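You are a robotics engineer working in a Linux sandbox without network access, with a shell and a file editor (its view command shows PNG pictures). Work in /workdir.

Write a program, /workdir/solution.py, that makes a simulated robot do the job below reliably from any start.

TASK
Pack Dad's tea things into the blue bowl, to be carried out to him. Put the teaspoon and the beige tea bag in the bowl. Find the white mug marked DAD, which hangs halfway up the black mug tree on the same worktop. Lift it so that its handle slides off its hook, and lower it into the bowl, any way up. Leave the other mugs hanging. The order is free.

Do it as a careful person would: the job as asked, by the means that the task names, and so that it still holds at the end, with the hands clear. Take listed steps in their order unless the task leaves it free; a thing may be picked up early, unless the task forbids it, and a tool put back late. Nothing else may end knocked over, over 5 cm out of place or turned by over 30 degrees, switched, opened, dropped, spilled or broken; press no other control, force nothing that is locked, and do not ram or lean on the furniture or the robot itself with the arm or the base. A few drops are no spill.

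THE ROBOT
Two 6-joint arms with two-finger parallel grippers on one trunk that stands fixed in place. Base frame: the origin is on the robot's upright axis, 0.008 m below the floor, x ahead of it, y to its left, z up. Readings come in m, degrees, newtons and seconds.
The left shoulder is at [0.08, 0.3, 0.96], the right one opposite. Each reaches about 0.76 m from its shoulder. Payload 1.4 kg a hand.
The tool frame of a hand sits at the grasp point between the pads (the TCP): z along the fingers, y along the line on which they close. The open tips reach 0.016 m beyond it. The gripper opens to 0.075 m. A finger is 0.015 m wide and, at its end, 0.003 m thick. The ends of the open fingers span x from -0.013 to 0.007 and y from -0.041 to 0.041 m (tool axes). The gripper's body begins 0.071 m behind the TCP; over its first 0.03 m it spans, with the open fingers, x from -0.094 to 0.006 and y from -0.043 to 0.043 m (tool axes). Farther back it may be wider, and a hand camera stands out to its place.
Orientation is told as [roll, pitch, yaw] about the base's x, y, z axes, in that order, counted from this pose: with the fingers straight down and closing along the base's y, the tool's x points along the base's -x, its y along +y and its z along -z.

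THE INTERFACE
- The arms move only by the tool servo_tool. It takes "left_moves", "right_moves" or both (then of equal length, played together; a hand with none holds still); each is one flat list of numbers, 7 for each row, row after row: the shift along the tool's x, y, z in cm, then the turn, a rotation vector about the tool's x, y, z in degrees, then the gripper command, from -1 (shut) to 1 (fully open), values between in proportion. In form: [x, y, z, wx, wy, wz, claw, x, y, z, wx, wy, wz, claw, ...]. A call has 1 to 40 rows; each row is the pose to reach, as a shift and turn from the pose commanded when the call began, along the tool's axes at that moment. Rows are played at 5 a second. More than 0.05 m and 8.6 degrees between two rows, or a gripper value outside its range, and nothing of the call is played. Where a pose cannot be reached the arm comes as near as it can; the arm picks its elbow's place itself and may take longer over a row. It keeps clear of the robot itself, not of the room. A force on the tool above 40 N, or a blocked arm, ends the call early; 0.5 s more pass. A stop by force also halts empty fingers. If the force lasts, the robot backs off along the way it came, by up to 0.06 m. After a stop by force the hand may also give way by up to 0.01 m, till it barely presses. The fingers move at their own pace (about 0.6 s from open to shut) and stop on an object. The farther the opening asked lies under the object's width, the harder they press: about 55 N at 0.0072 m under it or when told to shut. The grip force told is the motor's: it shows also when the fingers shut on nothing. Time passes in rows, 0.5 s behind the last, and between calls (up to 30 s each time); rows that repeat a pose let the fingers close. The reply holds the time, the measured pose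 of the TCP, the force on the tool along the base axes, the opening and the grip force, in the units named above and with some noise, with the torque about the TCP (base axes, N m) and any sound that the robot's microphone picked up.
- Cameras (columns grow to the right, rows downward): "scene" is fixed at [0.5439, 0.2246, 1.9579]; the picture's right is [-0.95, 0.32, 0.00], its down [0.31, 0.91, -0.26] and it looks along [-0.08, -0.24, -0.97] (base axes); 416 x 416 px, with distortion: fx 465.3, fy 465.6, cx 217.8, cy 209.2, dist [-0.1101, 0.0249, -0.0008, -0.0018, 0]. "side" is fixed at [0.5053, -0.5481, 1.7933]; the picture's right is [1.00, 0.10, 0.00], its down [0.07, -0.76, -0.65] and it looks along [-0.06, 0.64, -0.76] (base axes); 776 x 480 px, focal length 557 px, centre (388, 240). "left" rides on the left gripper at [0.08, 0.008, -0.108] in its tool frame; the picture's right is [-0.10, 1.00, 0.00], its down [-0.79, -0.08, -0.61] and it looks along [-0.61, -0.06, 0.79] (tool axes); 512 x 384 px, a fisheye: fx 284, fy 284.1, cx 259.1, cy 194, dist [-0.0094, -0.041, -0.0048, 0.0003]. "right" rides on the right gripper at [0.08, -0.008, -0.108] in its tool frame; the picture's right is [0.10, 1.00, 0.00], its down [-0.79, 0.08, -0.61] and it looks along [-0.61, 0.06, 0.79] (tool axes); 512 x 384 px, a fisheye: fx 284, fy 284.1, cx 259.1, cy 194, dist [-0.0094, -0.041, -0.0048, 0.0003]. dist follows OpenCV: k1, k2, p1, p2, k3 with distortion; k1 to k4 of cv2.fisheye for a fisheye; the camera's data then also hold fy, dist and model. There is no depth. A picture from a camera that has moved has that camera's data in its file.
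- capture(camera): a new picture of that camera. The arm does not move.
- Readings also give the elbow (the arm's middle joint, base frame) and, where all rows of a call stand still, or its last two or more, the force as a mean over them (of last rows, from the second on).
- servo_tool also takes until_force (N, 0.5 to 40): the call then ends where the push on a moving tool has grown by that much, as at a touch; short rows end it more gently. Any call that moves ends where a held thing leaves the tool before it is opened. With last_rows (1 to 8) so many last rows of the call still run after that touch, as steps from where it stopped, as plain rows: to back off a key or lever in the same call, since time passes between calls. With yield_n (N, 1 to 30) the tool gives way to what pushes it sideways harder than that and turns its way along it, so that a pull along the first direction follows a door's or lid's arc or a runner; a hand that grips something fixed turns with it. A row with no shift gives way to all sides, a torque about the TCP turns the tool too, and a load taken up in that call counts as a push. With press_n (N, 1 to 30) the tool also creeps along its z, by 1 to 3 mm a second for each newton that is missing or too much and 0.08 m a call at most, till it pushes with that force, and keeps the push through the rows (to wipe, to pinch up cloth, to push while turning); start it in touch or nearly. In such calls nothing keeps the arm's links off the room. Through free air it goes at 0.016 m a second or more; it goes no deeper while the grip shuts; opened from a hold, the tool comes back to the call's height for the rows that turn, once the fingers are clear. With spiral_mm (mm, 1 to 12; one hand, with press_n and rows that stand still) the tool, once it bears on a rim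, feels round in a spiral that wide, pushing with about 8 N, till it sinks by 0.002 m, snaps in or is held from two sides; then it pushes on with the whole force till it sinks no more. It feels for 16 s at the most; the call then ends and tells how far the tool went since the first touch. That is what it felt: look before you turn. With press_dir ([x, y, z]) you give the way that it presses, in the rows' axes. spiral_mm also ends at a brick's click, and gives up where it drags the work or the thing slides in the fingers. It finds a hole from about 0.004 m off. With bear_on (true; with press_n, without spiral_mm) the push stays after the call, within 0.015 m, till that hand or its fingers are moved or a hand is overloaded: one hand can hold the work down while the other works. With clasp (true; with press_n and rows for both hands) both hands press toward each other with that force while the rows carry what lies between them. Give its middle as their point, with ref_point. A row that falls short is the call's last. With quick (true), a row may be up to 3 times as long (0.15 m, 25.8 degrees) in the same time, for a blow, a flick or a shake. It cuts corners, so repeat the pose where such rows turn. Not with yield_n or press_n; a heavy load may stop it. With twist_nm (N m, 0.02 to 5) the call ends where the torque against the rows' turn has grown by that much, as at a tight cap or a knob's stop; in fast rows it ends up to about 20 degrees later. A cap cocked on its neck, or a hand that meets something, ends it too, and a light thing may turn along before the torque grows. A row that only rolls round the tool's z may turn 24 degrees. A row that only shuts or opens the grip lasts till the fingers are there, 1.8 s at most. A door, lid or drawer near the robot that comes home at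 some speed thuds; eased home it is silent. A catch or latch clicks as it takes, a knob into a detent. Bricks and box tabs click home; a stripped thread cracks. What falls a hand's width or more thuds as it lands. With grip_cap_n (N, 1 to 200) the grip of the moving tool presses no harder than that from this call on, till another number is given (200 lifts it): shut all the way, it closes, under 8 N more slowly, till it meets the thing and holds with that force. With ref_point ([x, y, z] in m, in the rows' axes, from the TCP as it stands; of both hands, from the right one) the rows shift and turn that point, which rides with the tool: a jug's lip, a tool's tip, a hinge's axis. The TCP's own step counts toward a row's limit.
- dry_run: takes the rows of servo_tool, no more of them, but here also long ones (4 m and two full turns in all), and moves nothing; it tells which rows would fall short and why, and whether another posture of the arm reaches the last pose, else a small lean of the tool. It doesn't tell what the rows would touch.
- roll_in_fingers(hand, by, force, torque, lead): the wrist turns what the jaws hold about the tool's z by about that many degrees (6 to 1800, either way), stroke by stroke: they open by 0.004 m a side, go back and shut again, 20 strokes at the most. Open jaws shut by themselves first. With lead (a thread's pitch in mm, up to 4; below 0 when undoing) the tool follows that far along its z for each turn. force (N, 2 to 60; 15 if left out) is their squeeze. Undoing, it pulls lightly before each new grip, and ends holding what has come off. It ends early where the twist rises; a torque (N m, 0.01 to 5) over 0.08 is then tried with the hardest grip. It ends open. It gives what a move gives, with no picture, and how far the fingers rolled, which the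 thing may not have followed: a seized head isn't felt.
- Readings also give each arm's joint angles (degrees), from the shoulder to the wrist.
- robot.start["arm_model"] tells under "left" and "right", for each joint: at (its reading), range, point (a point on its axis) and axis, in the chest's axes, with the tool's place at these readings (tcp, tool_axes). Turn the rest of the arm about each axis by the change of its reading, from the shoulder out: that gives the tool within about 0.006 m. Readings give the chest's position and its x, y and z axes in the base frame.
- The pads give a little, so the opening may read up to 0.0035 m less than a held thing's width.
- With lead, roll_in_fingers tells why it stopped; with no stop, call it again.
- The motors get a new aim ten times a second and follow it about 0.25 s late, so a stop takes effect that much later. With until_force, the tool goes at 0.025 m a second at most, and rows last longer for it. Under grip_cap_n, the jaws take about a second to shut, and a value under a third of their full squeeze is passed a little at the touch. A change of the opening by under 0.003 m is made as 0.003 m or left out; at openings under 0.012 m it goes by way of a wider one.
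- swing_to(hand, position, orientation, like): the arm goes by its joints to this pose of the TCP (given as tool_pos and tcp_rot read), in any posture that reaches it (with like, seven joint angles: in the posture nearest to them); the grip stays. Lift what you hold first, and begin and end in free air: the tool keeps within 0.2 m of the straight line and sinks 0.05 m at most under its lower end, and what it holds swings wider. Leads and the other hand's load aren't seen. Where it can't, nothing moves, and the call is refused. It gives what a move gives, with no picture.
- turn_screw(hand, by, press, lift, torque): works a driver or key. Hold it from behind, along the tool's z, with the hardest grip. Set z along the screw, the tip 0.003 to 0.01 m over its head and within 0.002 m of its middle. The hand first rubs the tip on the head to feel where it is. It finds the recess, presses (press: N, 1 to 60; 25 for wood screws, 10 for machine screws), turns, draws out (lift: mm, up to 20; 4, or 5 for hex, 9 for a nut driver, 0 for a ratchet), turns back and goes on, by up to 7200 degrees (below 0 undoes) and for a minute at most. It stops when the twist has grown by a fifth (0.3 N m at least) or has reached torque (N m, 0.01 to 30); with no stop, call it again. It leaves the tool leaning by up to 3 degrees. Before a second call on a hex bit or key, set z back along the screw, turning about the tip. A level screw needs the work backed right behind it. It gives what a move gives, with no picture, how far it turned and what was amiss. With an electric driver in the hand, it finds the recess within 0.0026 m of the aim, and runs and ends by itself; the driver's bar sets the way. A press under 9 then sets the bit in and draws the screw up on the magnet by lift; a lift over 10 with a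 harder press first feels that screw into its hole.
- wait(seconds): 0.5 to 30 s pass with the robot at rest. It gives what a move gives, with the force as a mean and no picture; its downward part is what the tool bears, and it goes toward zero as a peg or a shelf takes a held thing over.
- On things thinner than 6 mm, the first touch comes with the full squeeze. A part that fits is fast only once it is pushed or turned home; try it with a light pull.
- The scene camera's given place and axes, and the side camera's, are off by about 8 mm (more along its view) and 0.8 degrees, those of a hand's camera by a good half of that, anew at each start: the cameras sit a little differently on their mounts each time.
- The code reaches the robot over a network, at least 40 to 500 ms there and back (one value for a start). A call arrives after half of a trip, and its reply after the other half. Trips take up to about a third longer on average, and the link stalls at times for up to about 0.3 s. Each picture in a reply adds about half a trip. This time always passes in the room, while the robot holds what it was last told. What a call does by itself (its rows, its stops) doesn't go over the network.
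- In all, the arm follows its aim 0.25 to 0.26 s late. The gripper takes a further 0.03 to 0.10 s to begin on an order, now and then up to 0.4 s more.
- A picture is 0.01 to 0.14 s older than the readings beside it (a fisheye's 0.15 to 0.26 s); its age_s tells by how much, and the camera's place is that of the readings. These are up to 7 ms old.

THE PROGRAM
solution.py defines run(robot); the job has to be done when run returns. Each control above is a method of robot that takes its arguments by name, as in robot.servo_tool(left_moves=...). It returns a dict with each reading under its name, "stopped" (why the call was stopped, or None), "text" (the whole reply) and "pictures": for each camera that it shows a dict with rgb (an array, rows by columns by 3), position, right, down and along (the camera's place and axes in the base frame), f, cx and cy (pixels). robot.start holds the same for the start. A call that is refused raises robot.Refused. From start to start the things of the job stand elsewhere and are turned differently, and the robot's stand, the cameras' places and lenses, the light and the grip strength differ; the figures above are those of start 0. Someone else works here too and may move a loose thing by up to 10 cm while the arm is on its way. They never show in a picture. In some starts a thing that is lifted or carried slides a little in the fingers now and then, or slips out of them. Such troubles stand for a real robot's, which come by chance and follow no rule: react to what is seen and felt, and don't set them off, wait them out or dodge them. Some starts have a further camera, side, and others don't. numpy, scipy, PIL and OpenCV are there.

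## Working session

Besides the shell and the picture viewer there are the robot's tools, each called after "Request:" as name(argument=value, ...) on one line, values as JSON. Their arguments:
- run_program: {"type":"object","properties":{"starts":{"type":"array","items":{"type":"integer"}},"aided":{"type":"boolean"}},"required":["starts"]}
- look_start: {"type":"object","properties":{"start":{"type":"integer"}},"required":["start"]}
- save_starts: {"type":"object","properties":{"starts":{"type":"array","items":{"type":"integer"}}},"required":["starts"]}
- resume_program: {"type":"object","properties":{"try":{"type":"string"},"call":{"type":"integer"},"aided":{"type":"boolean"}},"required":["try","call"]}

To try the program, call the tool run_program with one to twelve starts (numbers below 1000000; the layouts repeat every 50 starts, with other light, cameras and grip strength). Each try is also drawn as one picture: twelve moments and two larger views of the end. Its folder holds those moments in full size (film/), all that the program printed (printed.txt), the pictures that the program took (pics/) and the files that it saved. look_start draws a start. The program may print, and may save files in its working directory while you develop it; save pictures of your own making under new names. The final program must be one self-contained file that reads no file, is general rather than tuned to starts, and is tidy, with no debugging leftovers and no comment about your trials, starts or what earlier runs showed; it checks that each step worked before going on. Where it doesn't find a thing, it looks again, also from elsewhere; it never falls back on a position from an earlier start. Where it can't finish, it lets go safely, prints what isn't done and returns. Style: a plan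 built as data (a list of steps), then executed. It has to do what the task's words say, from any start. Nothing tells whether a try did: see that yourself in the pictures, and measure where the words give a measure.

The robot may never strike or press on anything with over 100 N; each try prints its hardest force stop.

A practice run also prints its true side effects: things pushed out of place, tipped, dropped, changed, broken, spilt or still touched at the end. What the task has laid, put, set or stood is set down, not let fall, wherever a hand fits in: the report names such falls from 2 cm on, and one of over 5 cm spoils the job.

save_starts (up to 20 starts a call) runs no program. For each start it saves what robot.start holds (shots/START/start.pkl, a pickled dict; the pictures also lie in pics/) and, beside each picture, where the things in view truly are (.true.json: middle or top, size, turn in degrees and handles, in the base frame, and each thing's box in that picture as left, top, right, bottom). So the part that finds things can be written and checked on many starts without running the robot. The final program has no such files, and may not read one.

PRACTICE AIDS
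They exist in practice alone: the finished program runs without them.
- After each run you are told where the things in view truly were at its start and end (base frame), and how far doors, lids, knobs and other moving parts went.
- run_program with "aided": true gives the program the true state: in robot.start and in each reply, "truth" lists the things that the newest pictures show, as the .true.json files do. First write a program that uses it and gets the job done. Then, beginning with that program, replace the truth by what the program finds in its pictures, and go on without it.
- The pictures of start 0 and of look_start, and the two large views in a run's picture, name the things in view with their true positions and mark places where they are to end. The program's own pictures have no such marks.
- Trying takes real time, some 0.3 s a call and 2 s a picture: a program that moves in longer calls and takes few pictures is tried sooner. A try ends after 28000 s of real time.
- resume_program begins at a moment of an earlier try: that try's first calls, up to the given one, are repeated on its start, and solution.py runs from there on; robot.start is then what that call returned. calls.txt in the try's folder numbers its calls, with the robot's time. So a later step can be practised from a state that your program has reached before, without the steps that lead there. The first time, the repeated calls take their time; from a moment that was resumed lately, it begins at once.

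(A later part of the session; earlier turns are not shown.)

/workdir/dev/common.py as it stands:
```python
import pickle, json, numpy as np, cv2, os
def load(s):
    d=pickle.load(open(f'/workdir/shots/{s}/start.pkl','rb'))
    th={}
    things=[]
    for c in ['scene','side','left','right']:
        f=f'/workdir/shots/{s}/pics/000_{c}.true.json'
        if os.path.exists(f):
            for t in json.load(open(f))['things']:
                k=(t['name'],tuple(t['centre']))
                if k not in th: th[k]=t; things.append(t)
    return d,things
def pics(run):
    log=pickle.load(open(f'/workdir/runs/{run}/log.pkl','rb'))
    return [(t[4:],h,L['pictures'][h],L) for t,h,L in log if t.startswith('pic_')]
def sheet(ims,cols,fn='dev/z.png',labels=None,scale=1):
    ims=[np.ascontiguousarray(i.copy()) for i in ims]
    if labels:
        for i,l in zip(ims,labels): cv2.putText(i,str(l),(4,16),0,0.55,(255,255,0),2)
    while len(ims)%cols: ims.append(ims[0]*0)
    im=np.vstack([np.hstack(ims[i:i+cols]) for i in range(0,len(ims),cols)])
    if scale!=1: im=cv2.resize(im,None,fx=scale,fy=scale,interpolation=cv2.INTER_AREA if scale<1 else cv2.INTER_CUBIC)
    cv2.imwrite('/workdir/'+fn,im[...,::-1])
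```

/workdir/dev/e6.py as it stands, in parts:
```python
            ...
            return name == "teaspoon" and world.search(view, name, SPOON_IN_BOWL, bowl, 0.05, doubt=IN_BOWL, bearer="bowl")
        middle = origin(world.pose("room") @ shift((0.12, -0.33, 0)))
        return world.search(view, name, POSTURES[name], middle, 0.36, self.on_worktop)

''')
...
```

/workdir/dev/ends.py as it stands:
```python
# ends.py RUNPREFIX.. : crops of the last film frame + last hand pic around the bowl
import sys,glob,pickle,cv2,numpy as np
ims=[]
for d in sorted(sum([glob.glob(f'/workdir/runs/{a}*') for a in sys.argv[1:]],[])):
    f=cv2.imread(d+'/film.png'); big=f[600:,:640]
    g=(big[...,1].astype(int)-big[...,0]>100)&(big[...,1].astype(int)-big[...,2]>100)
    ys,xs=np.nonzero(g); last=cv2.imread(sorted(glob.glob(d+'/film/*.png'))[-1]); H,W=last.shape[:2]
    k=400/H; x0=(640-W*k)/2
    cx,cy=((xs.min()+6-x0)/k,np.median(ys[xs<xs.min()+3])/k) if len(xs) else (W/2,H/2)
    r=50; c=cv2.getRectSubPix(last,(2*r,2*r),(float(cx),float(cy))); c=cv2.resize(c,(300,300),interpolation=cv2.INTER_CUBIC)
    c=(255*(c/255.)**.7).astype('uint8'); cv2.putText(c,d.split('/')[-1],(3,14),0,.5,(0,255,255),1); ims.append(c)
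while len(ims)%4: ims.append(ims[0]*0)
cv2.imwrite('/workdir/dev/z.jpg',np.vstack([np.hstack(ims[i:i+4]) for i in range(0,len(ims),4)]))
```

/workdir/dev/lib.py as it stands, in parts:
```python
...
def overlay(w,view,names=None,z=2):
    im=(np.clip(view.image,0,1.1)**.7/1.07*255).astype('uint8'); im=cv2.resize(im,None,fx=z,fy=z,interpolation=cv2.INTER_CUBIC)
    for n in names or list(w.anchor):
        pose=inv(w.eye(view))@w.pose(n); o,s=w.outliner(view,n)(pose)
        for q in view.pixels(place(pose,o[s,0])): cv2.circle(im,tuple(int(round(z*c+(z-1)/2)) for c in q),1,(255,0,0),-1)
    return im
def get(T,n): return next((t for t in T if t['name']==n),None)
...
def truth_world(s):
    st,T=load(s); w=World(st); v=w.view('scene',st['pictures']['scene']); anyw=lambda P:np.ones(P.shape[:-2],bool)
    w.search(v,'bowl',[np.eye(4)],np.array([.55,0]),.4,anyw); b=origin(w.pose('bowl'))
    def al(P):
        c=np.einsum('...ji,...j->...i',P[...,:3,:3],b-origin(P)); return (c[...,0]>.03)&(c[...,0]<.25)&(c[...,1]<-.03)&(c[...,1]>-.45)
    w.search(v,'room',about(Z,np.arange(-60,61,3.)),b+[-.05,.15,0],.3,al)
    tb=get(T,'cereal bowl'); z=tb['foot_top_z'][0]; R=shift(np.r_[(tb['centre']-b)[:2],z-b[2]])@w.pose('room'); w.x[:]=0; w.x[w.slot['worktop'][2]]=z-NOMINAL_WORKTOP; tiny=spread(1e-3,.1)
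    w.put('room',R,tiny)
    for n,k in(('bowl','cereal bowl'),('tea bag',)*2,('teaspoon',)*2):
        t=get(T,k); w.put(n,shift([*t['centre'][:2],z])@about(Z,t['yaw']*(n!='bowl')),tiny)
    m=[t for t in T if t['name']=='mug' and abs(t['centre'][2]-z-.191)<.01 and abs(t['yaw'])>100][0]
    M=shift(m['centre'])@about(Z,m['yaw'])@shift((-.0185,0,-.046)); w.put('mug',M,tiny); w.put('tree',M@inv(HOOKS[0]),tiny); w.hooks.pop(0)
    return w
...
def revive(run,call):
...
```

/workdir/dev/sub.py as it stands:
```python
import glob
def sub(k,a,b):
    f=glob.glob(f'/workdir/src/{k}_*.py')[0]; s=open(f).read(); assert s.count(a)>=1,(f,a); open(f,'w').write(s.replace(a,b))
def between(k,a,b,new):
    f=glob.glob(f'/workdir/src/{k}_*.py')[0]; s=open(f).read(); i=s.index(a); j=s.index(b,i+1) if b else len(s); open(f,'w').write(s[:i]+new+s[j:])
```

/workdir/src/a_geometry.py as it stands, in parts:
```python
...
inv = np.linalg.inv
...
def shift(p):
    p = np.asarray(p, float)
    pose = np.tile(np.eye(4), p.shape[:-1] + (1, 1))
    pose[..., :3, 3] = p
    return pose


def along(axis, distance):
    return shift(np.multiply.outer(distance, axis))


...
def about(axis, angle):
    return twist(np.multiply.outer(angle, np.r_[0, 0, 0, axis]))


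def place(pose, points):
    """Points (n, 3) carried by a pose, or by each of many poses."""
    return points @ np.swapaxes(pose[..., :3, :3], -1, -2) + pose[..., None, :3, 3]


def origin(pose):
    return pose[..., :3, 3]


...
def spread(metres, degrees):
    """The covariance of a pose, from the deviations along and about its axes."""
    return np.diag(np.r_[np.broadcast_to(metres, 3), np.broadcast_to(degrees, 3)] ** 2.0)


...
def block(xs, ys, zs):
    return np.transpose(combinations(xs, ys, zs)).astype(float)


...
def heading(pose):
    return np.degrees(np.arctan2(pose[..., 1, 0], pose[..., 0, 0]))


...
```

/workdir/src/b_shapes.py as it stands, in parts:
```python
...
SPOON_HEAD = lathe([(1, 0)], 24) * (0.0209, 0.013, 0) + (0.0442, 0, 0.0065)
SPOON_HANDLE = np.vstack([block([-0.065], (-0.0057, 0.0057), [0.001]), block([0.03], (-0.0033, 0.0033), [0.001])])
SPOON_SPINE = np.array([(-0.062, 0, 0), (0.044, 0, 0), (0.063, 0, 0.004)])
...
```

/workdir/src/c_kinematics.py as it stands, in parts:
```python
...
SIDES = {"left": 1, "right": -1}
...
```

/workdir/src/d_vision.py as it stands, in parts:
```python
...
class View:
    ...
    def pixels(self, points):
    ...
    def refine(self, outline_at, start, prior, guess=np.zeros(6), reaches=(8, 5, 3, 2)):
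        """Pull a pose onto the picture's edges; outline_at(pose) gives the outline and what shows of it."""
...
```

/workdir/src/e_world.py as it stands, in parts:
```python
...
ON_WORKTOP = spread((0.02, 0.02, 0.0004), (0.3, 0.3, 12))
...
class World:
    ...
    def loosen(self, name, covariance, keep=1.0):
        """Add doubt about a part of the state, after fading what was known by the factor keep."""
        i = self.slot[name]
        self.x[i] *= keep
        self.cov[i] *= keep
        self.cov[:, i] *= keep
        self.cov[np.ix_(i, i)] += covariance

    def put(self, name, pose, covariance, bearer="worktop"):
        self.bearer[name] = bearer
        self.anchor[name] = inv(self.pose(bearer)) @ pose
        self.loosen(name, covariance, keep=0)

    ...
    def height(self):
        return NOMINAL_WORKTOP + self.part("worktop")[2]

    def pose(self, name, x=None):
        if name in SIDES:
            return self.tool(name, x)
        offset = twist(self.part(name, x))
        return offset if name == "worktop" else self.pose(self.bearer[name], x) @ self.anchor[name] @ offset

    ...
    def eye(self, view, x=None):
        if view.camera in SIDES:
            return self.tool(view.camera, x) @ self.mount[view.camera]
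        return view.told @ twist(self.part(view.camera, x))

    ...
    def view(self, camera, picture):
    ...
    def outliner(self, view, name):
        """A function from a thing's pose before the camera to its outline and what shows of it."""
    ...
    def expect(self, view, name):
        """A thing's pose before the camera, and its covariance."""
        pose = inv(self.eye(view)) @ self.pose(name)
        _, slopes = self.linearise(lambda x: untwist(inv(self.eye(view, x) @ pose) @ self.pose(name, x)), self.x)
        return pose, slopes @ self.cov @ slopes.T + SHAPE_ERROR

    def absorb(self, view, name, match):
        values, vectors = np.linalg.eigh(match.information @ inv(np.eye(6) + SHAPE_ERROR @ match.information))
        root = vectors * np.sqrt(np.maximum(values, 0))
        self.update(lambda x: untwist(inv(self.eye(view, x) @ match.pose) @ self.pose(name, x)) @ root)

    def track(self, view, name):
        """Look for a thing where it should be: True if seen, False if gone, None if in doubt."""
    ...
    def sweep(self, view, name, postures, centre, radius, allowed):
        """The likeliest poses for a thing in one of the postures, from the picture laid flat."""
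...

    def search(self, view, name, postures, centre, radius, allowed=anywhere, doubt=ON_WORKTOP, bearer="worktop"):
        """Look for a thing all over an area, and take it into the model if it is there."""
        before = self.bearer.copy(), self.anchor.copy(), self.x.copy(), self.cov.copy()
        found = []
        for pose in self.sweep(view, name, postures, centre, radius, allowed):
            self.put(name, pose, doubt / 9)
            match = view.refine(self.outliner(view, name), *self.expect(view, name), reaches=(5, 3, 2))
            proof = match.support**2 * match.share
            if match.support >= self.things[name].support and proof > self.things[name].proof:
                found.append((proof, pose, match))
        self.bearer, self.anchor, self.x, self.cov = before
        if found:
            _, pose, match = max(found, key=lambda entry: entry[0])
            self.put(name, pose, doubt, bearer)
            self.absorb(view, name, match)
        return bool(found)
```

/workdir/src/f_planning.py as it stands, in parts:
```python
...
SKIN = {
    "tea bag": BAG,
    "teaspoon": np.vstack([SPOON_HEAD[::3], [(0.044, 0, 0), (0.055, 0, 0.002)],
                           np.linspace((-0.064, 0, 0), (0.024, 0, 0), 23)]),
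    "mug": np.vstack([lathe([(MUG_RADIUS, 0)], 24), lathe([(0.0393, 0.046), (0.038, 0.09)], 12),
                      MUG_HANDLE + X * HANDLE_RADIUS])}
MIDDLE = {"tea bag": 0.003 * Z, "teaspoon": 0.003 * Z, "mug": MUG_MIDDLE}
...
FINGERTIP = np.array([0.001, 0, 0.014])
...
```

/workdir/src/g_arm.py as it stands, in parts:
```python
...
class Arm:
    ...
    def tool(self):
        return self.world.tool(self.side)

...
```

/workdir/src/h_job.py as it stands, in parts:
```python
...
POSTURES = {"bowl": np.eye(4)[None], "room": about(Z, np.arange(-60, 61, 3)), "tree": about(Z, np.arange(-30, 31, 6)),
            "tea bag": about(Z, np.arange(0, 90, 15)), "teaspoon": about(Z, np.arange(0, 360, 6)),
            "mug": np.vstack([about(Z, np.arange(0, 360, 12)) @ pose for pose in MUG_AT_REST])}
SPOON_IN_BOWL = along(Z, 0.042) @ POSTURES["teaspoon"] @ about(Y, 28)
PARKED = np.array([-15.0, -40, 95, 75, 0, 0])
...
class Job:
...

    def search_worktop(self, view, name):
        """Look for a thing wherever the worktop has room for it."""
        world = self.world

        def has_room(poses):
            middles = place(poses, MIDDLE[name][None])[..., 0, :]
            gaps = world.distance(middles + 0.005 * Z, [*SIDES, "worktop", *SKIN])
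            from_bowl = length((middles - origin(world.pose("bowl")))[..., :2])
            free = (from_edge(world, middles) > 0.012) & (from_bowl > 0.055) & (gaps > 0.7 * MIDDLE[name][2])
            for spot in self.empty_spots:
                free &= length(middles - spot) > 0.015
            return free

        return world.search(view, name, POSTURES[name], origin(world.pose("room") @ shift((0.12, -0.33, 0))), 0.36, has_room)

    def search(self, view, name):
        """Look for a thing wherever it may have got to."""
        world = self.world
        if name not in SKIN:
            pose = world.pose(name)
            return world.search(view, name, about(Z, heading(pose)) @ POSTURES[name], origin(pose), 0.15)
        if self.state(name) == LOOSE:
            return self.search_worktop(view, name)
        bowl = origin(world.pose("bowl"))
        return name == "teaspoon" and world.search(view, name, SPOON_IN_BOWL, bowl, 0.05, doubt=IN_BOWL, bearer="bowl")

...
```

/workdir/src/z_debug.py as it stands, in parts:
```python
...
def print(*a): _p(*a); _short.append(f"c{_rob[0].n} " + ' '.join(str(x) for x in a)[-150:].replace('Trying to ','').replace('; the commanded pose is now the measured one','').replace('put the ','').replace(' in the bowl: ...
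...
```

View /workdir/dev/z.jpg

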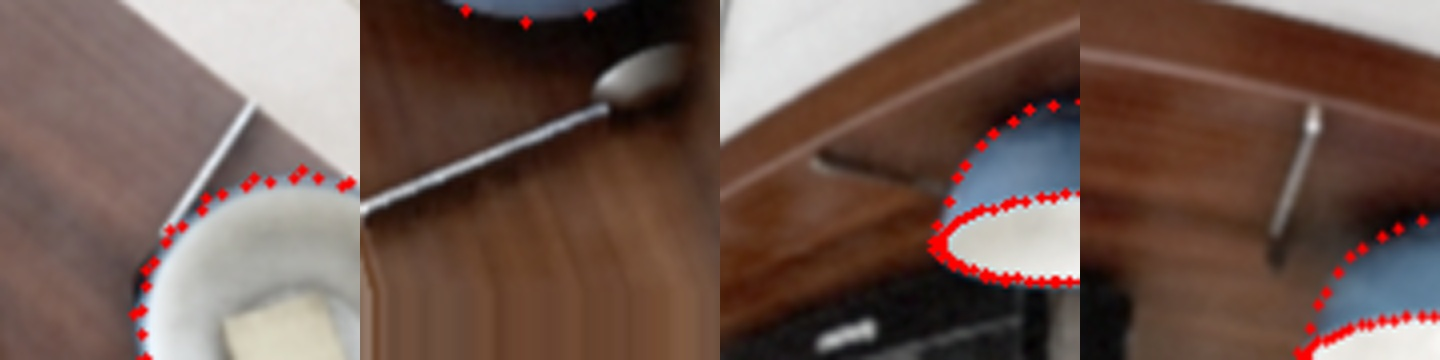

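```bash
cd /workdir/dev; cat > fs.py <<'E'
from lib import *
import lib
run='024_start123'; ims=[]
for th in ([0.001],(0,0.003)):
  lib.SPOON_HANDLE = np.vstack([block([-0.065], (-0.0057, 0.0057), th), block([0.03], (-0.0033, 0.0033), th)])
  for c in (86,87,88,89):
    for roll in (0,90,-90):
        w,v,L=revive(run,c); w.things['teaspoon']=w.things['teaspoon']._replace(support=.3,proof=.1)
        P=about(Z,np.arange(0,360,6))@(along(Z,.009)@about(Y,-3)@about(X,roll) if roll else np.eye(4))
        if w.search(v,'teaspoon',P,np.array([.53,-.151]),.04):
            m=v.refine(w.outliner(v,'teaspoon'),*w.expect(v,'teaspoon'),reaches=(2,)); print(f'{roll}:{m.support:.2f}/{m.share:.2f} {origin(w.pose("teaspoon"))[:2].round(3)} {heading(w.pose("teaspoon")):.0f}',end=' | ')
            if len(th)==2 and roll:
                p=v.pixels(place(inv(w.eye(v)),np.array([[.53,-.151,.92]])))[0]; im=overlay(w,v,['teaspoon'],3); ims.append(cv2.getRectSubPix(im,(330,330),tuple(map(float,3*p))))
    print(v.camera)
cv2.imwrite('z.jpg',np.hstack(ims[:5])[...,::-1])
E
python3 fs.py; cd ..; for f in runs/02[1-4]*/detail.txt; do awk -v f=$f '/> set_down tea/{on=1;n=0;nm=$3;next} on&&/ n[0-9]+ at/{n++} on&&/pic/{printf "%s%d ",substr(nm,4,1),n;on=0}' $f; done; echo;  sed -n '/> take teaspoon/,+12p' runs/024_start135/detail.txt | cut -c1-150 | head -14;  sed -n '/> set_down mug/,+12p' runs/024_start147/detail.txt | cut -c1-150
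```

```text
0:0.47/0.70 [ 0.504 -0.145] 23 | 90:0.64/0.79 [ 0.499 -0.144] 18 | -90:0.64/1.00 [ 0.546 -0.135] -174 | scene
0:0.45/1.00 [ 0.534 -0.134] 15 | 90:0.42/1.00 [ 0.51  -0.144] -162 | -90:0.71/1.00 [ 0.531 -0.136] 18 | side
90:0.58/0.63 [ 0.535 -0.141] 18 | -90:0.52/0.66 [ 0.528 -0.146] 18 | left
0:0.43/1.00 [ 0.516 -0.14 ] -163 | 90:0.64/1.00 [ 0.539 -0.135] 12 | -90:0.74/1.00 [ 0.516 -0.139] -168 | right
0:0.44/0.67 [ 0.509 -0.144] 24 | 90:0.73/0.81 [ 0.5   -0.143] 18 | -90:1.00/0.46 [ 0.535 -0.139] 18 | scene
0:0.40/1.00 [ 0.533 -0.135] 16 | 90:0.42/1.00 [ 0.509 -0.146] -162 | -90:0.61/1.00 [ 0.532 -0.137] 18 | side
90:0.60/0.64 [ 0.537 -0.142] 18 | -90:0.52/0.71 [ 0.524 -0.149] 18 | left
0:0.41/1.00 [ 0.517 -0.138] -172 | 90:0.66/1.00 [ 0.556 -0.13 ] 12 | -90:0.75/1.00 [ 0.52  -0.138] -168 | right
2 s2 4 s2 2 s3 3 s2 5 s3 2 s6 3 s4 2 s2 3 s2 2 4 2 s2 2 s3 2 s2 4 2 s4 2 s2 2 s2 2 s2 2 s3 2 s3 2 s2 2 s2 2 s2 2 s4 2 s2 2 s2 4 s7 2 s3 3 s2 2 s3 2 s4 4 s4 3 s2 2 s2 2 s3 2 s2 2 s3 
> take teaspoon
     c58 l n1 at [ 0.542 -0.129  0.015] miss [0 0 0] 0.0 b [ 0.4 -0.8  0.4] F [-4  3  0] w 0.0065 g 41
     c59 l n7 at [ 0.524 -0.115  0.051] miss [ 3 -3  8] 1.0 b [ 0.4 -0.8  0.4] F [ 5 -3  0] w 0.0065 g 41
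     c60 l n3 at [ 0.523 -0.115  0.058] miss [ 4 -3  1] 0.6 b [ 2.3 -2.5  2.4] F [-3  3  1] w 0.0065 g 41
     c61 l n2 at [ 0.522 -0.112  0.038] miss [ 5 -6 21] 3.0 b [ 2.5 -2.5  2.5] F [-1  0  0] w 0.0065 g 42
     c62 l n4 at [ 0.521 -0.114  0.041] miss [ 6 -4 19] 2.7 b [ 2.5 -2.5  2.5] F [ 1  0 -2] w 0.0065 g 41
     c63 l n4 at [ 0.523 -0.113  0.039] miss [ 4 -5 20] 2.7 b [ 2.5 -2.5  2.5] F [ 0  0 -1] w 0.0065 g 41
     c64 l n4 at [ 0.522 -0.114  0.042] miss [ 5 -4 18] 2.2 b [ 2.5 -2.5  2.5] F [ 3 -2  0] w 0.0065 g 41
     c65 l n2 at [ 0.522 -0.114  0.042] miss [0 0 0] 0.0 b [0. 0. 0.] F [ 3 -3 -1] w 0.0065 g 41
Trying to put the teaspoon in the bowl: the hand does not get to its place
     c66 l n1 at [ 0.522 -0.114  0.042] miss [0 0 0] 0.0 b [0. 0. 0.] F [ 3 -4  0] w 0.0065 g 41
     c67 l n7 at [ 0.536 -0.123  0.027] miss [ 6 -5  2] 0.3 b [0. 0. 0.] F [-3  2  0] w 0.0065 g 41
     c68 l n2 at [ 0.538 -0.124  0.019] miss [ 4 -4  5] 0.4 b [ 1.8 -2.5  1.5] F [-2  2  1] w 0.0065 g 41
> take teaspoon
> set_down mug
     c101 l n3 at [0.493 0.14  0.175] miss [-1 -1  3] 0.4 b [-0.  -0.   0.1] F [ 7 -1  1] w 0.0102 g 60
     c102 l n9 at [0.492 0.14  0.139] miss [ 0 -1 -1] 0.4 b [-0.2 -0.   0.1] F [ 7 -1  0] w 0.0102 g 60
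  pic37 c103 left bowl+0.77/0.8 tree+0.67/0.6 room+1.00/0.7 mug+0.68/0.8 spoon+0.64/0.4 |  
     c104 l n2 at [0.492 0.139 0.137] miss [0 0 0] 0.4 b [-0.4  0.4 -0.3] F [ 5 -2  0] w 0.0102 g 60
     c105 l n2 at [0.492 0.138 0.134] miss [ 0  1 -1] 0.5 b [-0.4  0.4 -0.3] F [ 6 -1  0] w 0.0102 g 60
     c106 l n2 at [0.492 0.139 0.134] miss [ 0  0 -4] 0.7 b [-0.4  0.4 -0.3] F [ 5 -1  0] w 0.0102 g 60
     c107 l n2 at [0.491 0.139 0.133] miss [ 1  0 -6] 1.0 b [-0.4  0.4 -0.3] F [ 5 -2  2] w 0.0102 g 60
     c108 l n2 at [0.491 0.139 0.133] miss [ 1  0 -9] 1.3 b [-0.4  0.4 -0.3] F [ 4 -2  2] w 0.0102 g 60
     c109 l n2 at [0.491 0.139 0.133] miss [  1   0 -11] 1.5 b [-0.4  0.4 -0.3] F [ 4 -2  2] w 0.0102 g 60
     c110 l n2 at [0.49  0.139 0.132] miss [  1   0 -14] 2.0 b [-0.4  0.4 -0.3] F [4 0 3] w 0.0102 g 60
     c111 l n8 at [0.482 0.142 0.125] miss [ 8 -4  7] 2.4 b [0. 0. 0.] F [ 0  0 -2] w 0.0102 g 60
     c112 l n1 at [0.485 0.142 0.126] miss [0 0 0] 0.0 b [0. 0. 0.] F [ 0  0 -1] w 0.0282 g 1
```

View /workdir/dev/z.jpg

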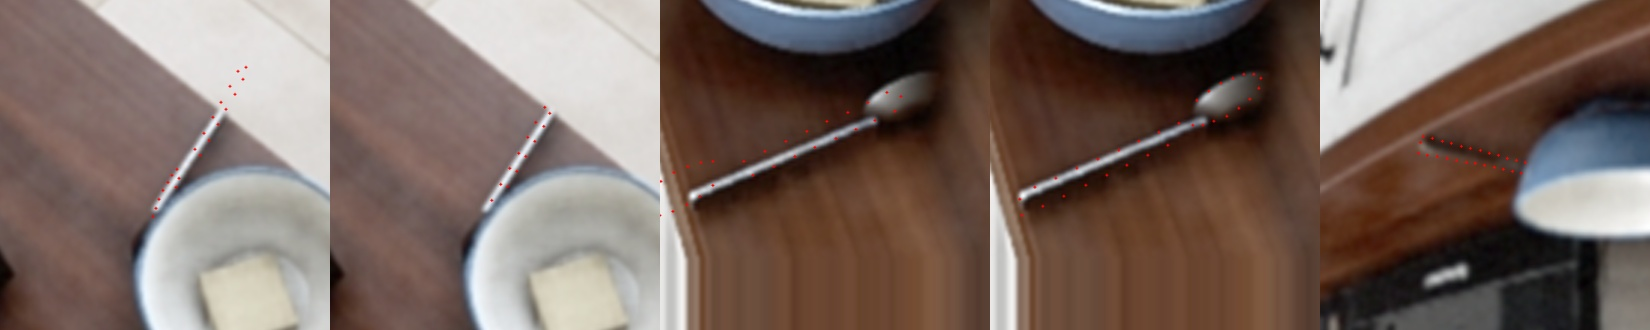

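```bash
cd /workdir/dev; sed -i 's/(300,300)/(250,250)/; s/len(ims)%4/len(ims)%5/; s/i:i+4/i:i+5/; s/len(ims),4)/len(ims),5)/' ends.py; python3 ends.py 023 024; cat ../src/c_kinematics.py
```

```text
# -------------------------------------------------------------------------------- kinematics

SIDES = {"left": 1, "right": -1}
SHOULDER = np.array([0.06, 0.3, 0.96])
SHOULDER_OFFSET, UPPER_ARM, FOREARM, WRIST = 0.02, 0.264, 0.2523, 0.0739
WRIST_TO_TCP = np.array([0.044, 0, 0.1663])
JOINT_LOW = np.array([-140, -80, 12, -70, -82, -112])
JOINT_HIGH = np.array([140, 110, 155, 98, 82, 112])
FINGERS_DOWN = about(Y, 180)


def links(side, q):
    """The frames of shoulder, elbow, wrist pitch, wrist yaw and tool at the joint angles q."""
    q = np.moveaxis(q, -1, 0)
    shoulder = shift(SHOULDER * (1, SIDES[side], 1)) @ about(Z, q[0]) @ along(X, SHOULDER_OFFSET) @ about(Y, q[1])
    elbow = shoulder @ along(Z, UPPER_ARM) @ about(Y, q[2])
    pitch = elbow @ along(Z, FOREARM) @ about(Y, q[3])
    yaw = pitch @ along(Z, WRIST) @ about(X, q[4])
    return shoulder, elbow, pitch, yaw, yaw @ about(Z, q[5]) @ shift(WRIST_TO_TCP)


def joints_for(side, tool):
    """The joint angles for a tool pose; beyond reach the elbow comes out straight."""
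    wrist = origin(tool @ shift(-WRIST_TO_TCP)) - SHOULDER * (1, SIDES[side], 1)
    bearing = np.arctan2(wrist[..., 1], wrist[..., 0])
    r = about(Z, -np.degrees(bearing)) @ tool
    pitch = (np.arctan2(r[..., 0, 2], r[..., 2, 2]) + 1) % (2 * np.pi) - 1
    out = length(wrist[..., :2]) - SHOULDER_OFFSET - WRIST * np.sin(pitch)
    up = wrist[..., 2] - WRIST * np.cos(pitch)
    bend = np.arccos(np.clip((out**2 + up**2 - UPPER_ARM**2 - FOREARM**2) / (2 * UPPER_ARM * FOREARM), -1, 1))
    lift = np.arctan2(out, up) - np.arctan2(FOREARM * np.sin(bend), UPPER_ARM + FOREARM * np.cos(bend))
    yaw, roll = -np.arcsin(np.clip(r[..., 1, 2], -1, 1)), np.arctan2(r[..., 1, 0], r[..., 1, 1])
    return np.degrees(np.stack([bearing, lift, bend, pitch - lift - bend, yaw, roll], -1))


def joint_room(q):
    """How many degrees the joint nearest to a limit has left."""
    return np.minimum(q - JOINT_LOW, JOINT_HIGH - q).min(-1)


def read_tool(reply, side):
    pose = shift(reply[f"{side}_tool_pos"])
    pose[:3, :3] = Rotation.from_euler("xyz", reply[f"{side}_tcp_rot"], degrees=True).as_matrix()
    return pose @ FINGERS_DOWN


def balls(points, radius):
    return np.c_[points, np.broadcast_to(radius, len(points))]


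def finger_balls(opening):
    one = np.vstack([FINGER_EDGE, [(-0.0068, 0.002, 0.012), (-0.012, 0.006, 0), (-0.02, 0.012, -0.024),
                                   (0.0067, 0.023, -0.05), (0.0067, 0.023, -0.07), (-0.05, 0, -0.04),
                                   (-0.03, 0.02, -0.05)]]) + Y * opening / 2
    return balls(np.vstack([one, one * (1, -1, 1)]), 0)


HAND_BALLS = np.vstack([
    balls(block(np.linspace(-0.084, -0.004, 4), np.linspace(-0.035, 0.035, 4), (-0.073, -0.092)), 0.012),
    balls(block([-0.044], [0], (-0.12, -0.15, -0.18)), 0.034),
    balls(np.linspace((0, 0, -0.118), (0.06, 0, -0.118), 4), 0.012),
    balls([(0.083, 0, -0.113)], 0.022)])


def arm_balls(side, q, carried):
    """Balls (x, y, z, radius) that cover the arm, followed by those that ride on the tool."""
    shoulder, elbow, pitch, yaw, tool = links(side, q)
    parts = [(shoulder, balls(np.outer((0.09, 0.18, UPPER_ARM), Z), 0.055)),
             (elbow, balls(np.outer(np.linspace(0.05, FOREARM, 5), Z), 0.05)),
             (yaw, balls([(0, 0, -0.03), (0, 0, 0), (-0.045, 0, 0)], 0.038)),
             (tool, carried)]
    centres = np.concatenate([place(pose, part[:, :3]) for pose, part in parts], -2)
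    return centres, np.concatenate([part[:, 3] for _, part in parts])
```

View /workdir/dev/z.jpg

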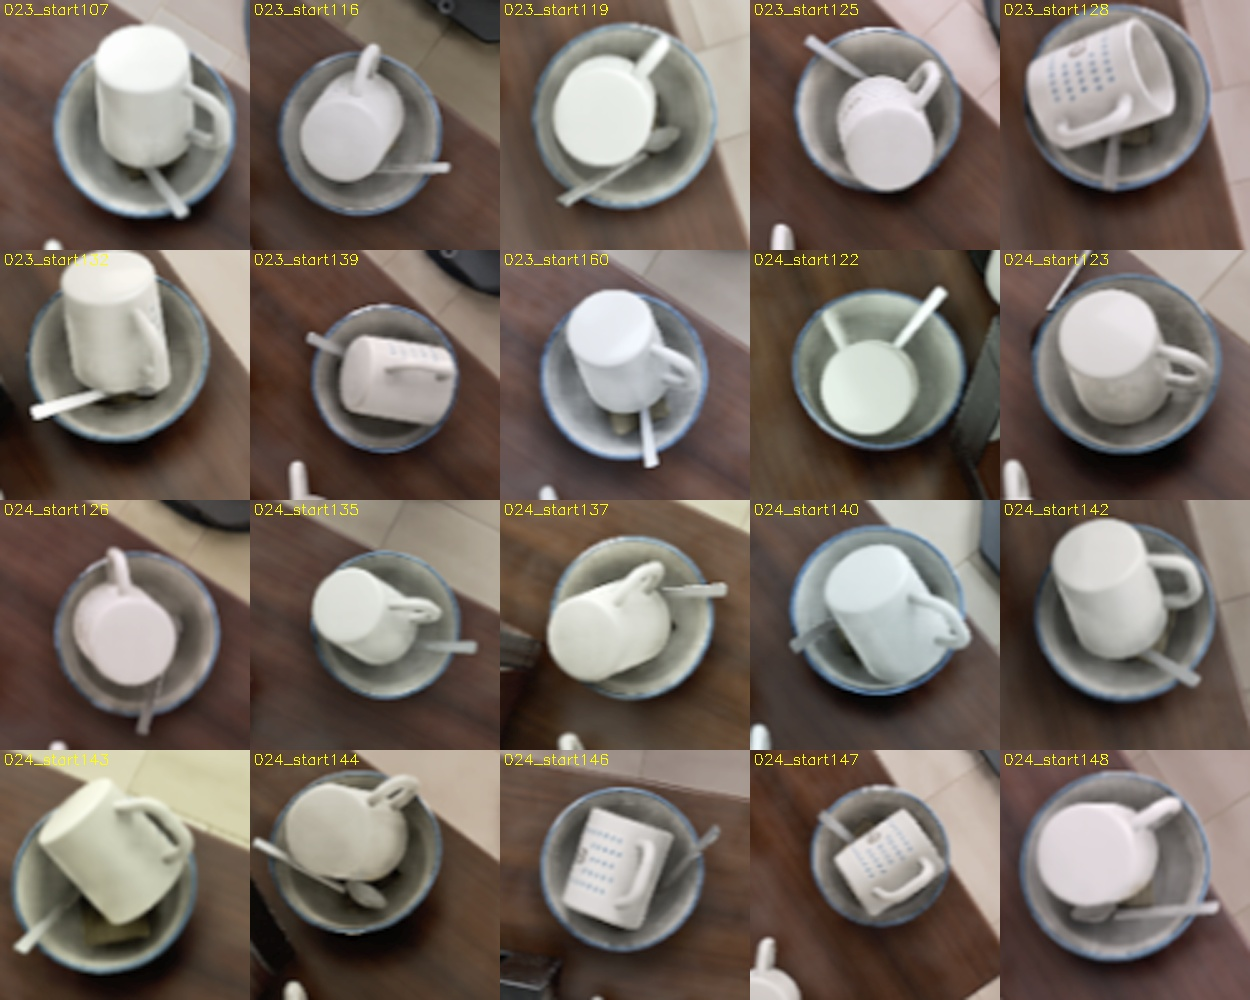

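```bash
cd /workdir/dev; cat > droop.py <<'E'
from lib import *
for f in sorted(glob.glob('/workdir/runs/0[12]*/states.pkl')):
    run=f.split('/')[3]
    if run<'015': continue
    try: st,log=pickle.load(open(f.replace('states','log'),'rb')); S=pickle.load(open(f,'rb'))
    except Exception: continue
    if 'truth' not in st: continue
    z0=get(st['truth'],'cereal bowl')['foot_top_z'][0]; o=[]
    for c,s in S.items():
        h=s['bearer'].get('teaspoon'); t=get(log[c-1][2].get('truth') or [],'teaspoon')
        if h in SIDES and t:
            z=place(s['poses']['teaspoon'],SKIN['teaspoon'])[:,2]-s['poses']['bowl'][2,3]; spot=origin(inv(s['poses']['teaspoon'])@s['poses'][h]@shift(FINGERTIP))[0]
            o.append(f"{(t['foot_top_z'][0]-z0-z.min())*1000:.0f}")
    if o: print(run,f'{spot*1000:.0f}:',*o,end=' | ')
E
python3 droop.py
```

```text
015_start1 -21: -0 0 -8 -7 | 015_start10 7: -1 -1 -8 -8 -10 -8 -9 -10 -8 -8 -10 -9 -8 -10 -8 -8 | 015_start17 45: -36 -36 -2 -2 -11 -12 | 015_start2 39: -4 -4 -11 -14 -15 | 015_start22 43: -2 -3 -2 -2 -8 -8 | 015_start38 44: -0 -0 -8 -6 -5 | 015_start43 42: -3 -3 -10 -11 -12 -16 -15 | 015_start7 44: -23 -23 -0 -0 | 016_start10 44: -27 -2 -2 -10 -9 -10 | 016_start15 11: -3 -2 -7 -7 | 016_start17 47: -0 -0 -10 -14 | 016_start2 40: -4 -4 -11 -13 | 016_start22 44: -41 -41 -30 -29 -29 -24 | 016_start43 7: -3 -4 -6 -6 | 016_start5 12: -0 -0 -8 -8 | 016_start9 45: -1 -1 -8 -8 | 017_start12 11: 1 1 -3 -63 -63 -44 -40 -44 -44 -41 -44 -39 -42 -42 -38 -34 -24 -23 -24 -23 -24 -22 -22 -22 -22 -22 -23 -23 -22 -22 -23 -49 -48 -48 -48 -48 -48 -48 -48 -48 -49 -48 -48 -48 -48 -48 -48 -48 -48 -48 -47 -47 -47 -47 -47 -47 -47 -47 -47 -47 -47 -47 | 017_start22 44: -43 -43 -10 -10 -3 -4 -3 | 017_start6 -18: -3 -3 -11 -11 -13 -12 | 017_start8 9: -2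 -2 | 019_start17 -23: -35 -35 -98 -2 -2 -8 -6 | 019_start29 -21: -2 -1 -8 -6 | 019_start30 -19: -1 -1 -12 -13 | 019_start34 -18: -3 -2 -10 -10 | 019_start43 4: -3 -3 -6 -7 | 020_start18 35: -2 -2 -6 -7 | 020_start21 44: -1 -1 -13 -10 -10 | 020_start23 -21: -0 -0 -14 -14 -11 | 020_start24 1: -5 -4 -13 -12 -10 | 020_start27 -18: -3 -2 -8 -5 | 020_start33 1: -2 -2 | 020_start36 49: -0 -0 -7 -9 | 020_start41 -20: -5 -1 | 021_start11 0: -0 -0 -6 -7 | 021_start13 44: -2 -1 3 3 5 6 7 | 021_start14 -1: -2 -2 -7 -7 -7 -7 | 021_start21 0: -32 -32 0 0 -7 -7 | 021_start27 -1: 0 0 -9 -9 | 021_start33 3: -0 -0 -9 -9 | 021_start4 42: -0 -0 -8 -7 | 021_start41 42: -3 -3 -6 -6 | 
```

```bash
cd /workdir/dev; python3 - <<'E'
from sub import *
sub('b','''SPOON_HANDLE = np.vstack([block([-0.065], (-0.0057, 0.0057), [0.001]), block([0.03], (-0.0033, 0.0033), [0.001])])''',
'''SPOON_HANDLE = np.vstack([block([x], (-half, half), (0, 0.0025)) for x, half in ((-0.065, 0.0057), (0.03, 0.0033))])''')
between('e','    def search(self, view, name, postures','', '''    def choose(self, view, name, poses, doubt=ON_WORKTOP, bearer="worktop", strictness=1.0):
        """Take a thing into the model at the pose that fits the picture best, if any does."""
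        before = self.bearer.copy(), self.anchor.copy(), self.x.copy(), self.cov.copy()
        found = []
        for pose in poses:
            self.put(name, pose, doubt / 9)
            match = view.refine(self.outliner(view, name), *self.expect(view, name), reaches=(5, 3, 2))
            proof = match.support**2 * match.share
            if match.support >= self.things[name].support and proof > strictness * self.things[name].proof:
                found.append((proof, pose, match))
        self.bearer, self.anchor, self.x, self.cov = before
        if found:
            _, pose, match = max(found, key=lambda entry: entry[0])
            self.put(name, pose, doubt, bearer)
            self.absorb(view, name, match)
        return bool(found)

    def search(self, view, name, postures, centre, radius, allowed=anywhere, **terms):
        """Look for a thing all over an area, and take it into the model if it is there."""
        return self.choose(view, name, self.sweep(view, name, postures, centre, radius, allowed), **terms)


''')
E
cat > hs.py <<'E'
from lib import *
for f in sorted(glob.glob('/workdir/runs/0[12]*/states.pkl')):
    run=f.split('/')[3]
    if run<'015': continue
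    try: st,log=pickle.load(open(f.replace('states','log'),'rb')); S=pickle.load(open(f,'rb'))
    except Exception: continue
    if 'truth' not in st: continue
    z0=get(st['truth'],'cereal bowl')['foot_top_z'][0]; o=[]
    for c,s in S.items():
        h=s['bearer'].get('teaspoon'); t=get(log[c-1][2].get('truth') or [],'teaspoon')
        if h in SIDES and t and len(o)<9:
            w,v,L=revive(run,c); n='teaspoon'; w.loosen(n,spread(.002,2)); err=lambda: (t['centre'][2]-z0-(place(w.pose(n),MIDDLE[n])[0,2]-w.height()))*1000
            e0=err(); r=w.track(v,n); x=f"{v.camera[0]}{str(r)[0]}{e0:.0f}"
            if not r:
                piv=w.tool(h)@shift(FINGERTIP); P=piv@about(Y,np.arange(-90,91,5))@inv(piv)@w.pose(n); P=P[P[:,2,3]<w.pose(n)[2,3]+.001]
                x+=f">{err():.0f}" if w.choose(v,n,P,spread(.006,6),h) else '>-'
            if not r or abs(e0)>6: o.append(x)
    if o: print(run,*o)
E
python3 hs.py
```

```text
015_start1 rN0>- rF1>-
015_start10 sN-1>- rN-0>- rN-2>- sN-1>- rN-1>- rN-0>- sN-3>- rN-1>- rN-1>-
015_start17 lN-15>- sN-15>-
015_start22 lN-1>- lN-1>-
015_start38 sN0>- rN1>- rN2>-
015_start43 rN-7>- rN-7>- rN-7>- rN-8>- rN-8>-
015_start7 rF-9>- sN-9>- rF-8>- rF-8>-
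016_start10 rN-5>- rN-2>- rN-2>- rN-2>-
016_start15 rN0>- rN0>-
016_start17 sN1>- rF-2>- rN-9>-
016_start2 rF-2>-
016_start22 rN-19>- sN-19>- rN-31>- rN-31>- rN-31>- rN-26>-
016_start43 rN-2>- rN-2>- rN-1>-
016_start5 sN-0>- rN1>- rN0>-
016_start9 sN-1>- rN-1>- rN-1>-
017_start12 sN1>- lN8>- lN-21>- sN-21>- lN-9>- sN-7>- lN-9>- lN-9>- sN-8>-
017_start22 rN-20>- sN-20>- sN-3>- rN-4>- rF-5>- rF-5>-
017_start6 sN-2>- lN3>- sN3>- lN1>- lN1>-
017_start8 sN-1>-
019_start17 lN-13>- sN-13>- sN-99>- sN-2>- lN-2>- lN0>-
019_start29 lN1>-
019_start30 lN-1>- lN-4>-
019_start34 lN-1>- lN-2>- lN-1>-
019_start43 rN1>- rN-1>-
020_start18 sN1>- rF3>-
020_start21 lN-1>-
020_start23 rN-3>- rF-3>- rN-1>-
020_start27 lN-0>- lN0>- lN3>-
020_start33 lN-0>-
020_start36 sN2>- rN-1>-
020_start41 lN-2>- lN-1>-
021_start11 sN0>- rN1>- rN-2>-
021_start13 rN5>- rN6>-
021_start14 sN-1>- lN-1>- lF-0>- lN-1>-
021_start21 lN-5>- sN-5>- sN0>- lN0>- lN-1>-
021_start27 rN2>- rN0>- rN0>-
021_start33 rN-1>-
021_start4 sN2>- rF3>-
021_start41 lN-1>- sN-1>- lN0>- lN-0>-
```

```bash
cd /workdir/dev; python3 - <<'E'
from sub import *
between('e','    def choose(self, view, name, poses','        before = self.bearer.copy()', '''    def search(self, view, name, postures, centre, radius, allowed=anywhere, doubt=ON_WORKTOP, bearer="worktop", rigour=1.0):
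        """Look for a thing all over an area, and take it into the model if it is there."""
''')
sub('e','        for pose in poses:\n','        for pose in self.sweep(view, name, postures, centre, radius, allowed):\n')
sub('e','strictness','rigour')
between('e','\n    def search(self, view, name, postures, centre, radius, allowed=anywhere, **terms)','','\n\n')
sub('h','''SPOON_IN_BOWL = ''','''SPOON_FALLEN = np.vstack([POSTURES["teaspoon"] @ along(Z, height) @ about(Y, pitch) @ about(X, roll) for height, pitch, roll in
                          ((0, 0, 0), (0.009, -3, 90), (0.009, -3, -90), (0.026, 24, 0), (0.026, -24, 0))])
SPOON_IN_BOWL = ''')
sub('h','''    def search_worktop(self, view, name):''','''    def search_worktop(self, view, name, postures, rigour=1.0):''')
sub('h','''        return world.search(view, name, POSTURES[name], origin(world.pose("room") @ shift((0.12, -0.33, 0))), 0.36, has_room)
''','''        middle = origin(world.pose("room") @ shift((0.12, -0.33, 0)))
        return world.search(view, name, postures, middle, 0.36, has_room, rigour=rigour)
''')
sub('h','self.search_worktop(view, name)','self.search_worktop(view, name, POSTURES[name])')
E
cat > fb.py <<'E'
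from lib import *
def go(run,c,truth=None):
    o=[]
    for post,rig in((POSTURES['teaspoon'],1),(SPOON_FALLEN,.5)):
        w,v,L=revive(run,c); j=Job.__new__(Job); j.world=w; j.empty_spots=[]; n='teaspoon'; t0=time.time()
        if j.search_worktop(v,n,post,rig):
            P=w.pose(n); m=v.refine(w.outliner(v,n),*w.expect(v,n),reaches=(2,)); t=get(L.get('truth') or [],n); t=t['centre'] if t else truth
            o.append(f"{rig}: proof {m.support**2*m.share:.2f} {m.support:.2f}/{m.share:.2f} pitch {np.degrees(np.arcsin(-P[2,0])):.0f} roll {np.degrees(np.arcsin(P[2,1])):.0f}"+(f" err {((origin(P)-t)*1000).round()}" if t is not None else f" at {place(inv(w.pose('room')),origin(P))[0,:2].round(2)}"))
    return o
for a in [('024_start123',86,(.53,-.151,.917)),('024_start123',87,(.53,-.151,.917)),('016_start22',210),('017_start22',119),('019_start17',100),('020_start33',65),('022_start110',273,(.68,-.121,.913))]: print(a[:2],*go(*a))
for d in sorted(glob.glob('/workdir/runs/02[2-4]*')):
    run=d.split('/')[-1]
    if run in('024_start123','022_start110'): continue
    S=pickle.load(open(d+'/states.pkl','rb')); o=go(run,max(S))
    if o: print('FALSE',run,*o)
E
time python3 fb.py
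```

```text
('024_start123', 86) 0.5: proof 0.43 0.73/0.81 pitch -1 roll 89 err [-30.   7.   1.]
('024_start123', 87)
('016_start22', 210)
('017_start22', 119)
('019_start17', 100)Traceback (most recent call last):
  File "/workdir/dev/fb.py", line 10, in <module>
    for a in [('024_start123',86,(.53,-.151,.917)),('024_start123',87,(.53,-.151,.917)),('016_start22',210),('017_start22',119),('019_start17',100),('020_start33',65),('022_start110',273,(.68,-.121,.913))]: print(a[:2],*go(*a))
                                                                                                                                                                                                                            ~~^^^^
  File "/workdir/dev/fb.py", line 5, in go
    w,v,L=revive(run,c); j=Job.__new__(Job); j.world=w; j.empty_spots=[]; n='teaspoon'; t0=time.time()
          ~~~~~~^^^^^^^
  File "/workdir/dev/lib.py", line 30, in revive
    st,log=pickle.load(open(f'/workdir/runs/{run}/log.pkl','rb')); s=pickle.load(open(f'/workdir/runs/{run}/states.pkl','rb'))[call]
                                                                     ~~~~~~~~~~~~~~~~~~~~~~~~~~~~~~~~~~~~~~~~~~~~~~~~~~~~~~~~~^^^^^^
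KeyError: 65

real	0m25.460s
user	0m25.582s
sys	0m0.420s
```

```bash
cd /workdir/dev; cat > fb2.py <<'E'
from lib import *
ims=[]
for run,c0 in [('016_start22',210),('017_start22',119),('019_start17',100),('020_start33',65)]:
    st,log=pickle.load(open(f'/workdir/runs/{run}/log.pkl','rb')); S=pickle.load(open(f'/workdir/runs/{run}/states.pkl','rb'))
    c=min(c for c in S if c>=c0 and log[c-1][1]['camera']=='scene' and min(S[c]['poses'][h][0,3]<.35 for h in SIDES))
    w,v,L=revive(run,c); t=get(L['truth'],'teaspoon'); print(run,c,t and (t['centre'],t['foot_top_z']),S[c]['bearer'].get('teaspoon'))
    p=v.pixels(place(inv(w.eye(v)),np.array([t['centre'] if t else origin(w.pose('bowl'))])))[0]; im=overlay(w,v,None,3); ims.append(cv2.getRectSubPix(im,(330,330),tuple(map(float,3*p))))
cv2.imwrite('z.jpg',np.hstack(ims)[...,::-1])
E
python3 fb2.py
```

```text
016_start22 230 ([0.666, 0.067, 0.967], [0.931, 1.003]) bowl
017_start22 127 ([0.66, 0.015, 0.923], [0.919, 0.926]) worktop
019_start17 109 ([0.557, 0.016, 0.922], [0.919, 0.926]) worktop
020_start33 66 ([0.546, 0.009, 0.982], [0.918, 1.046]) None
```

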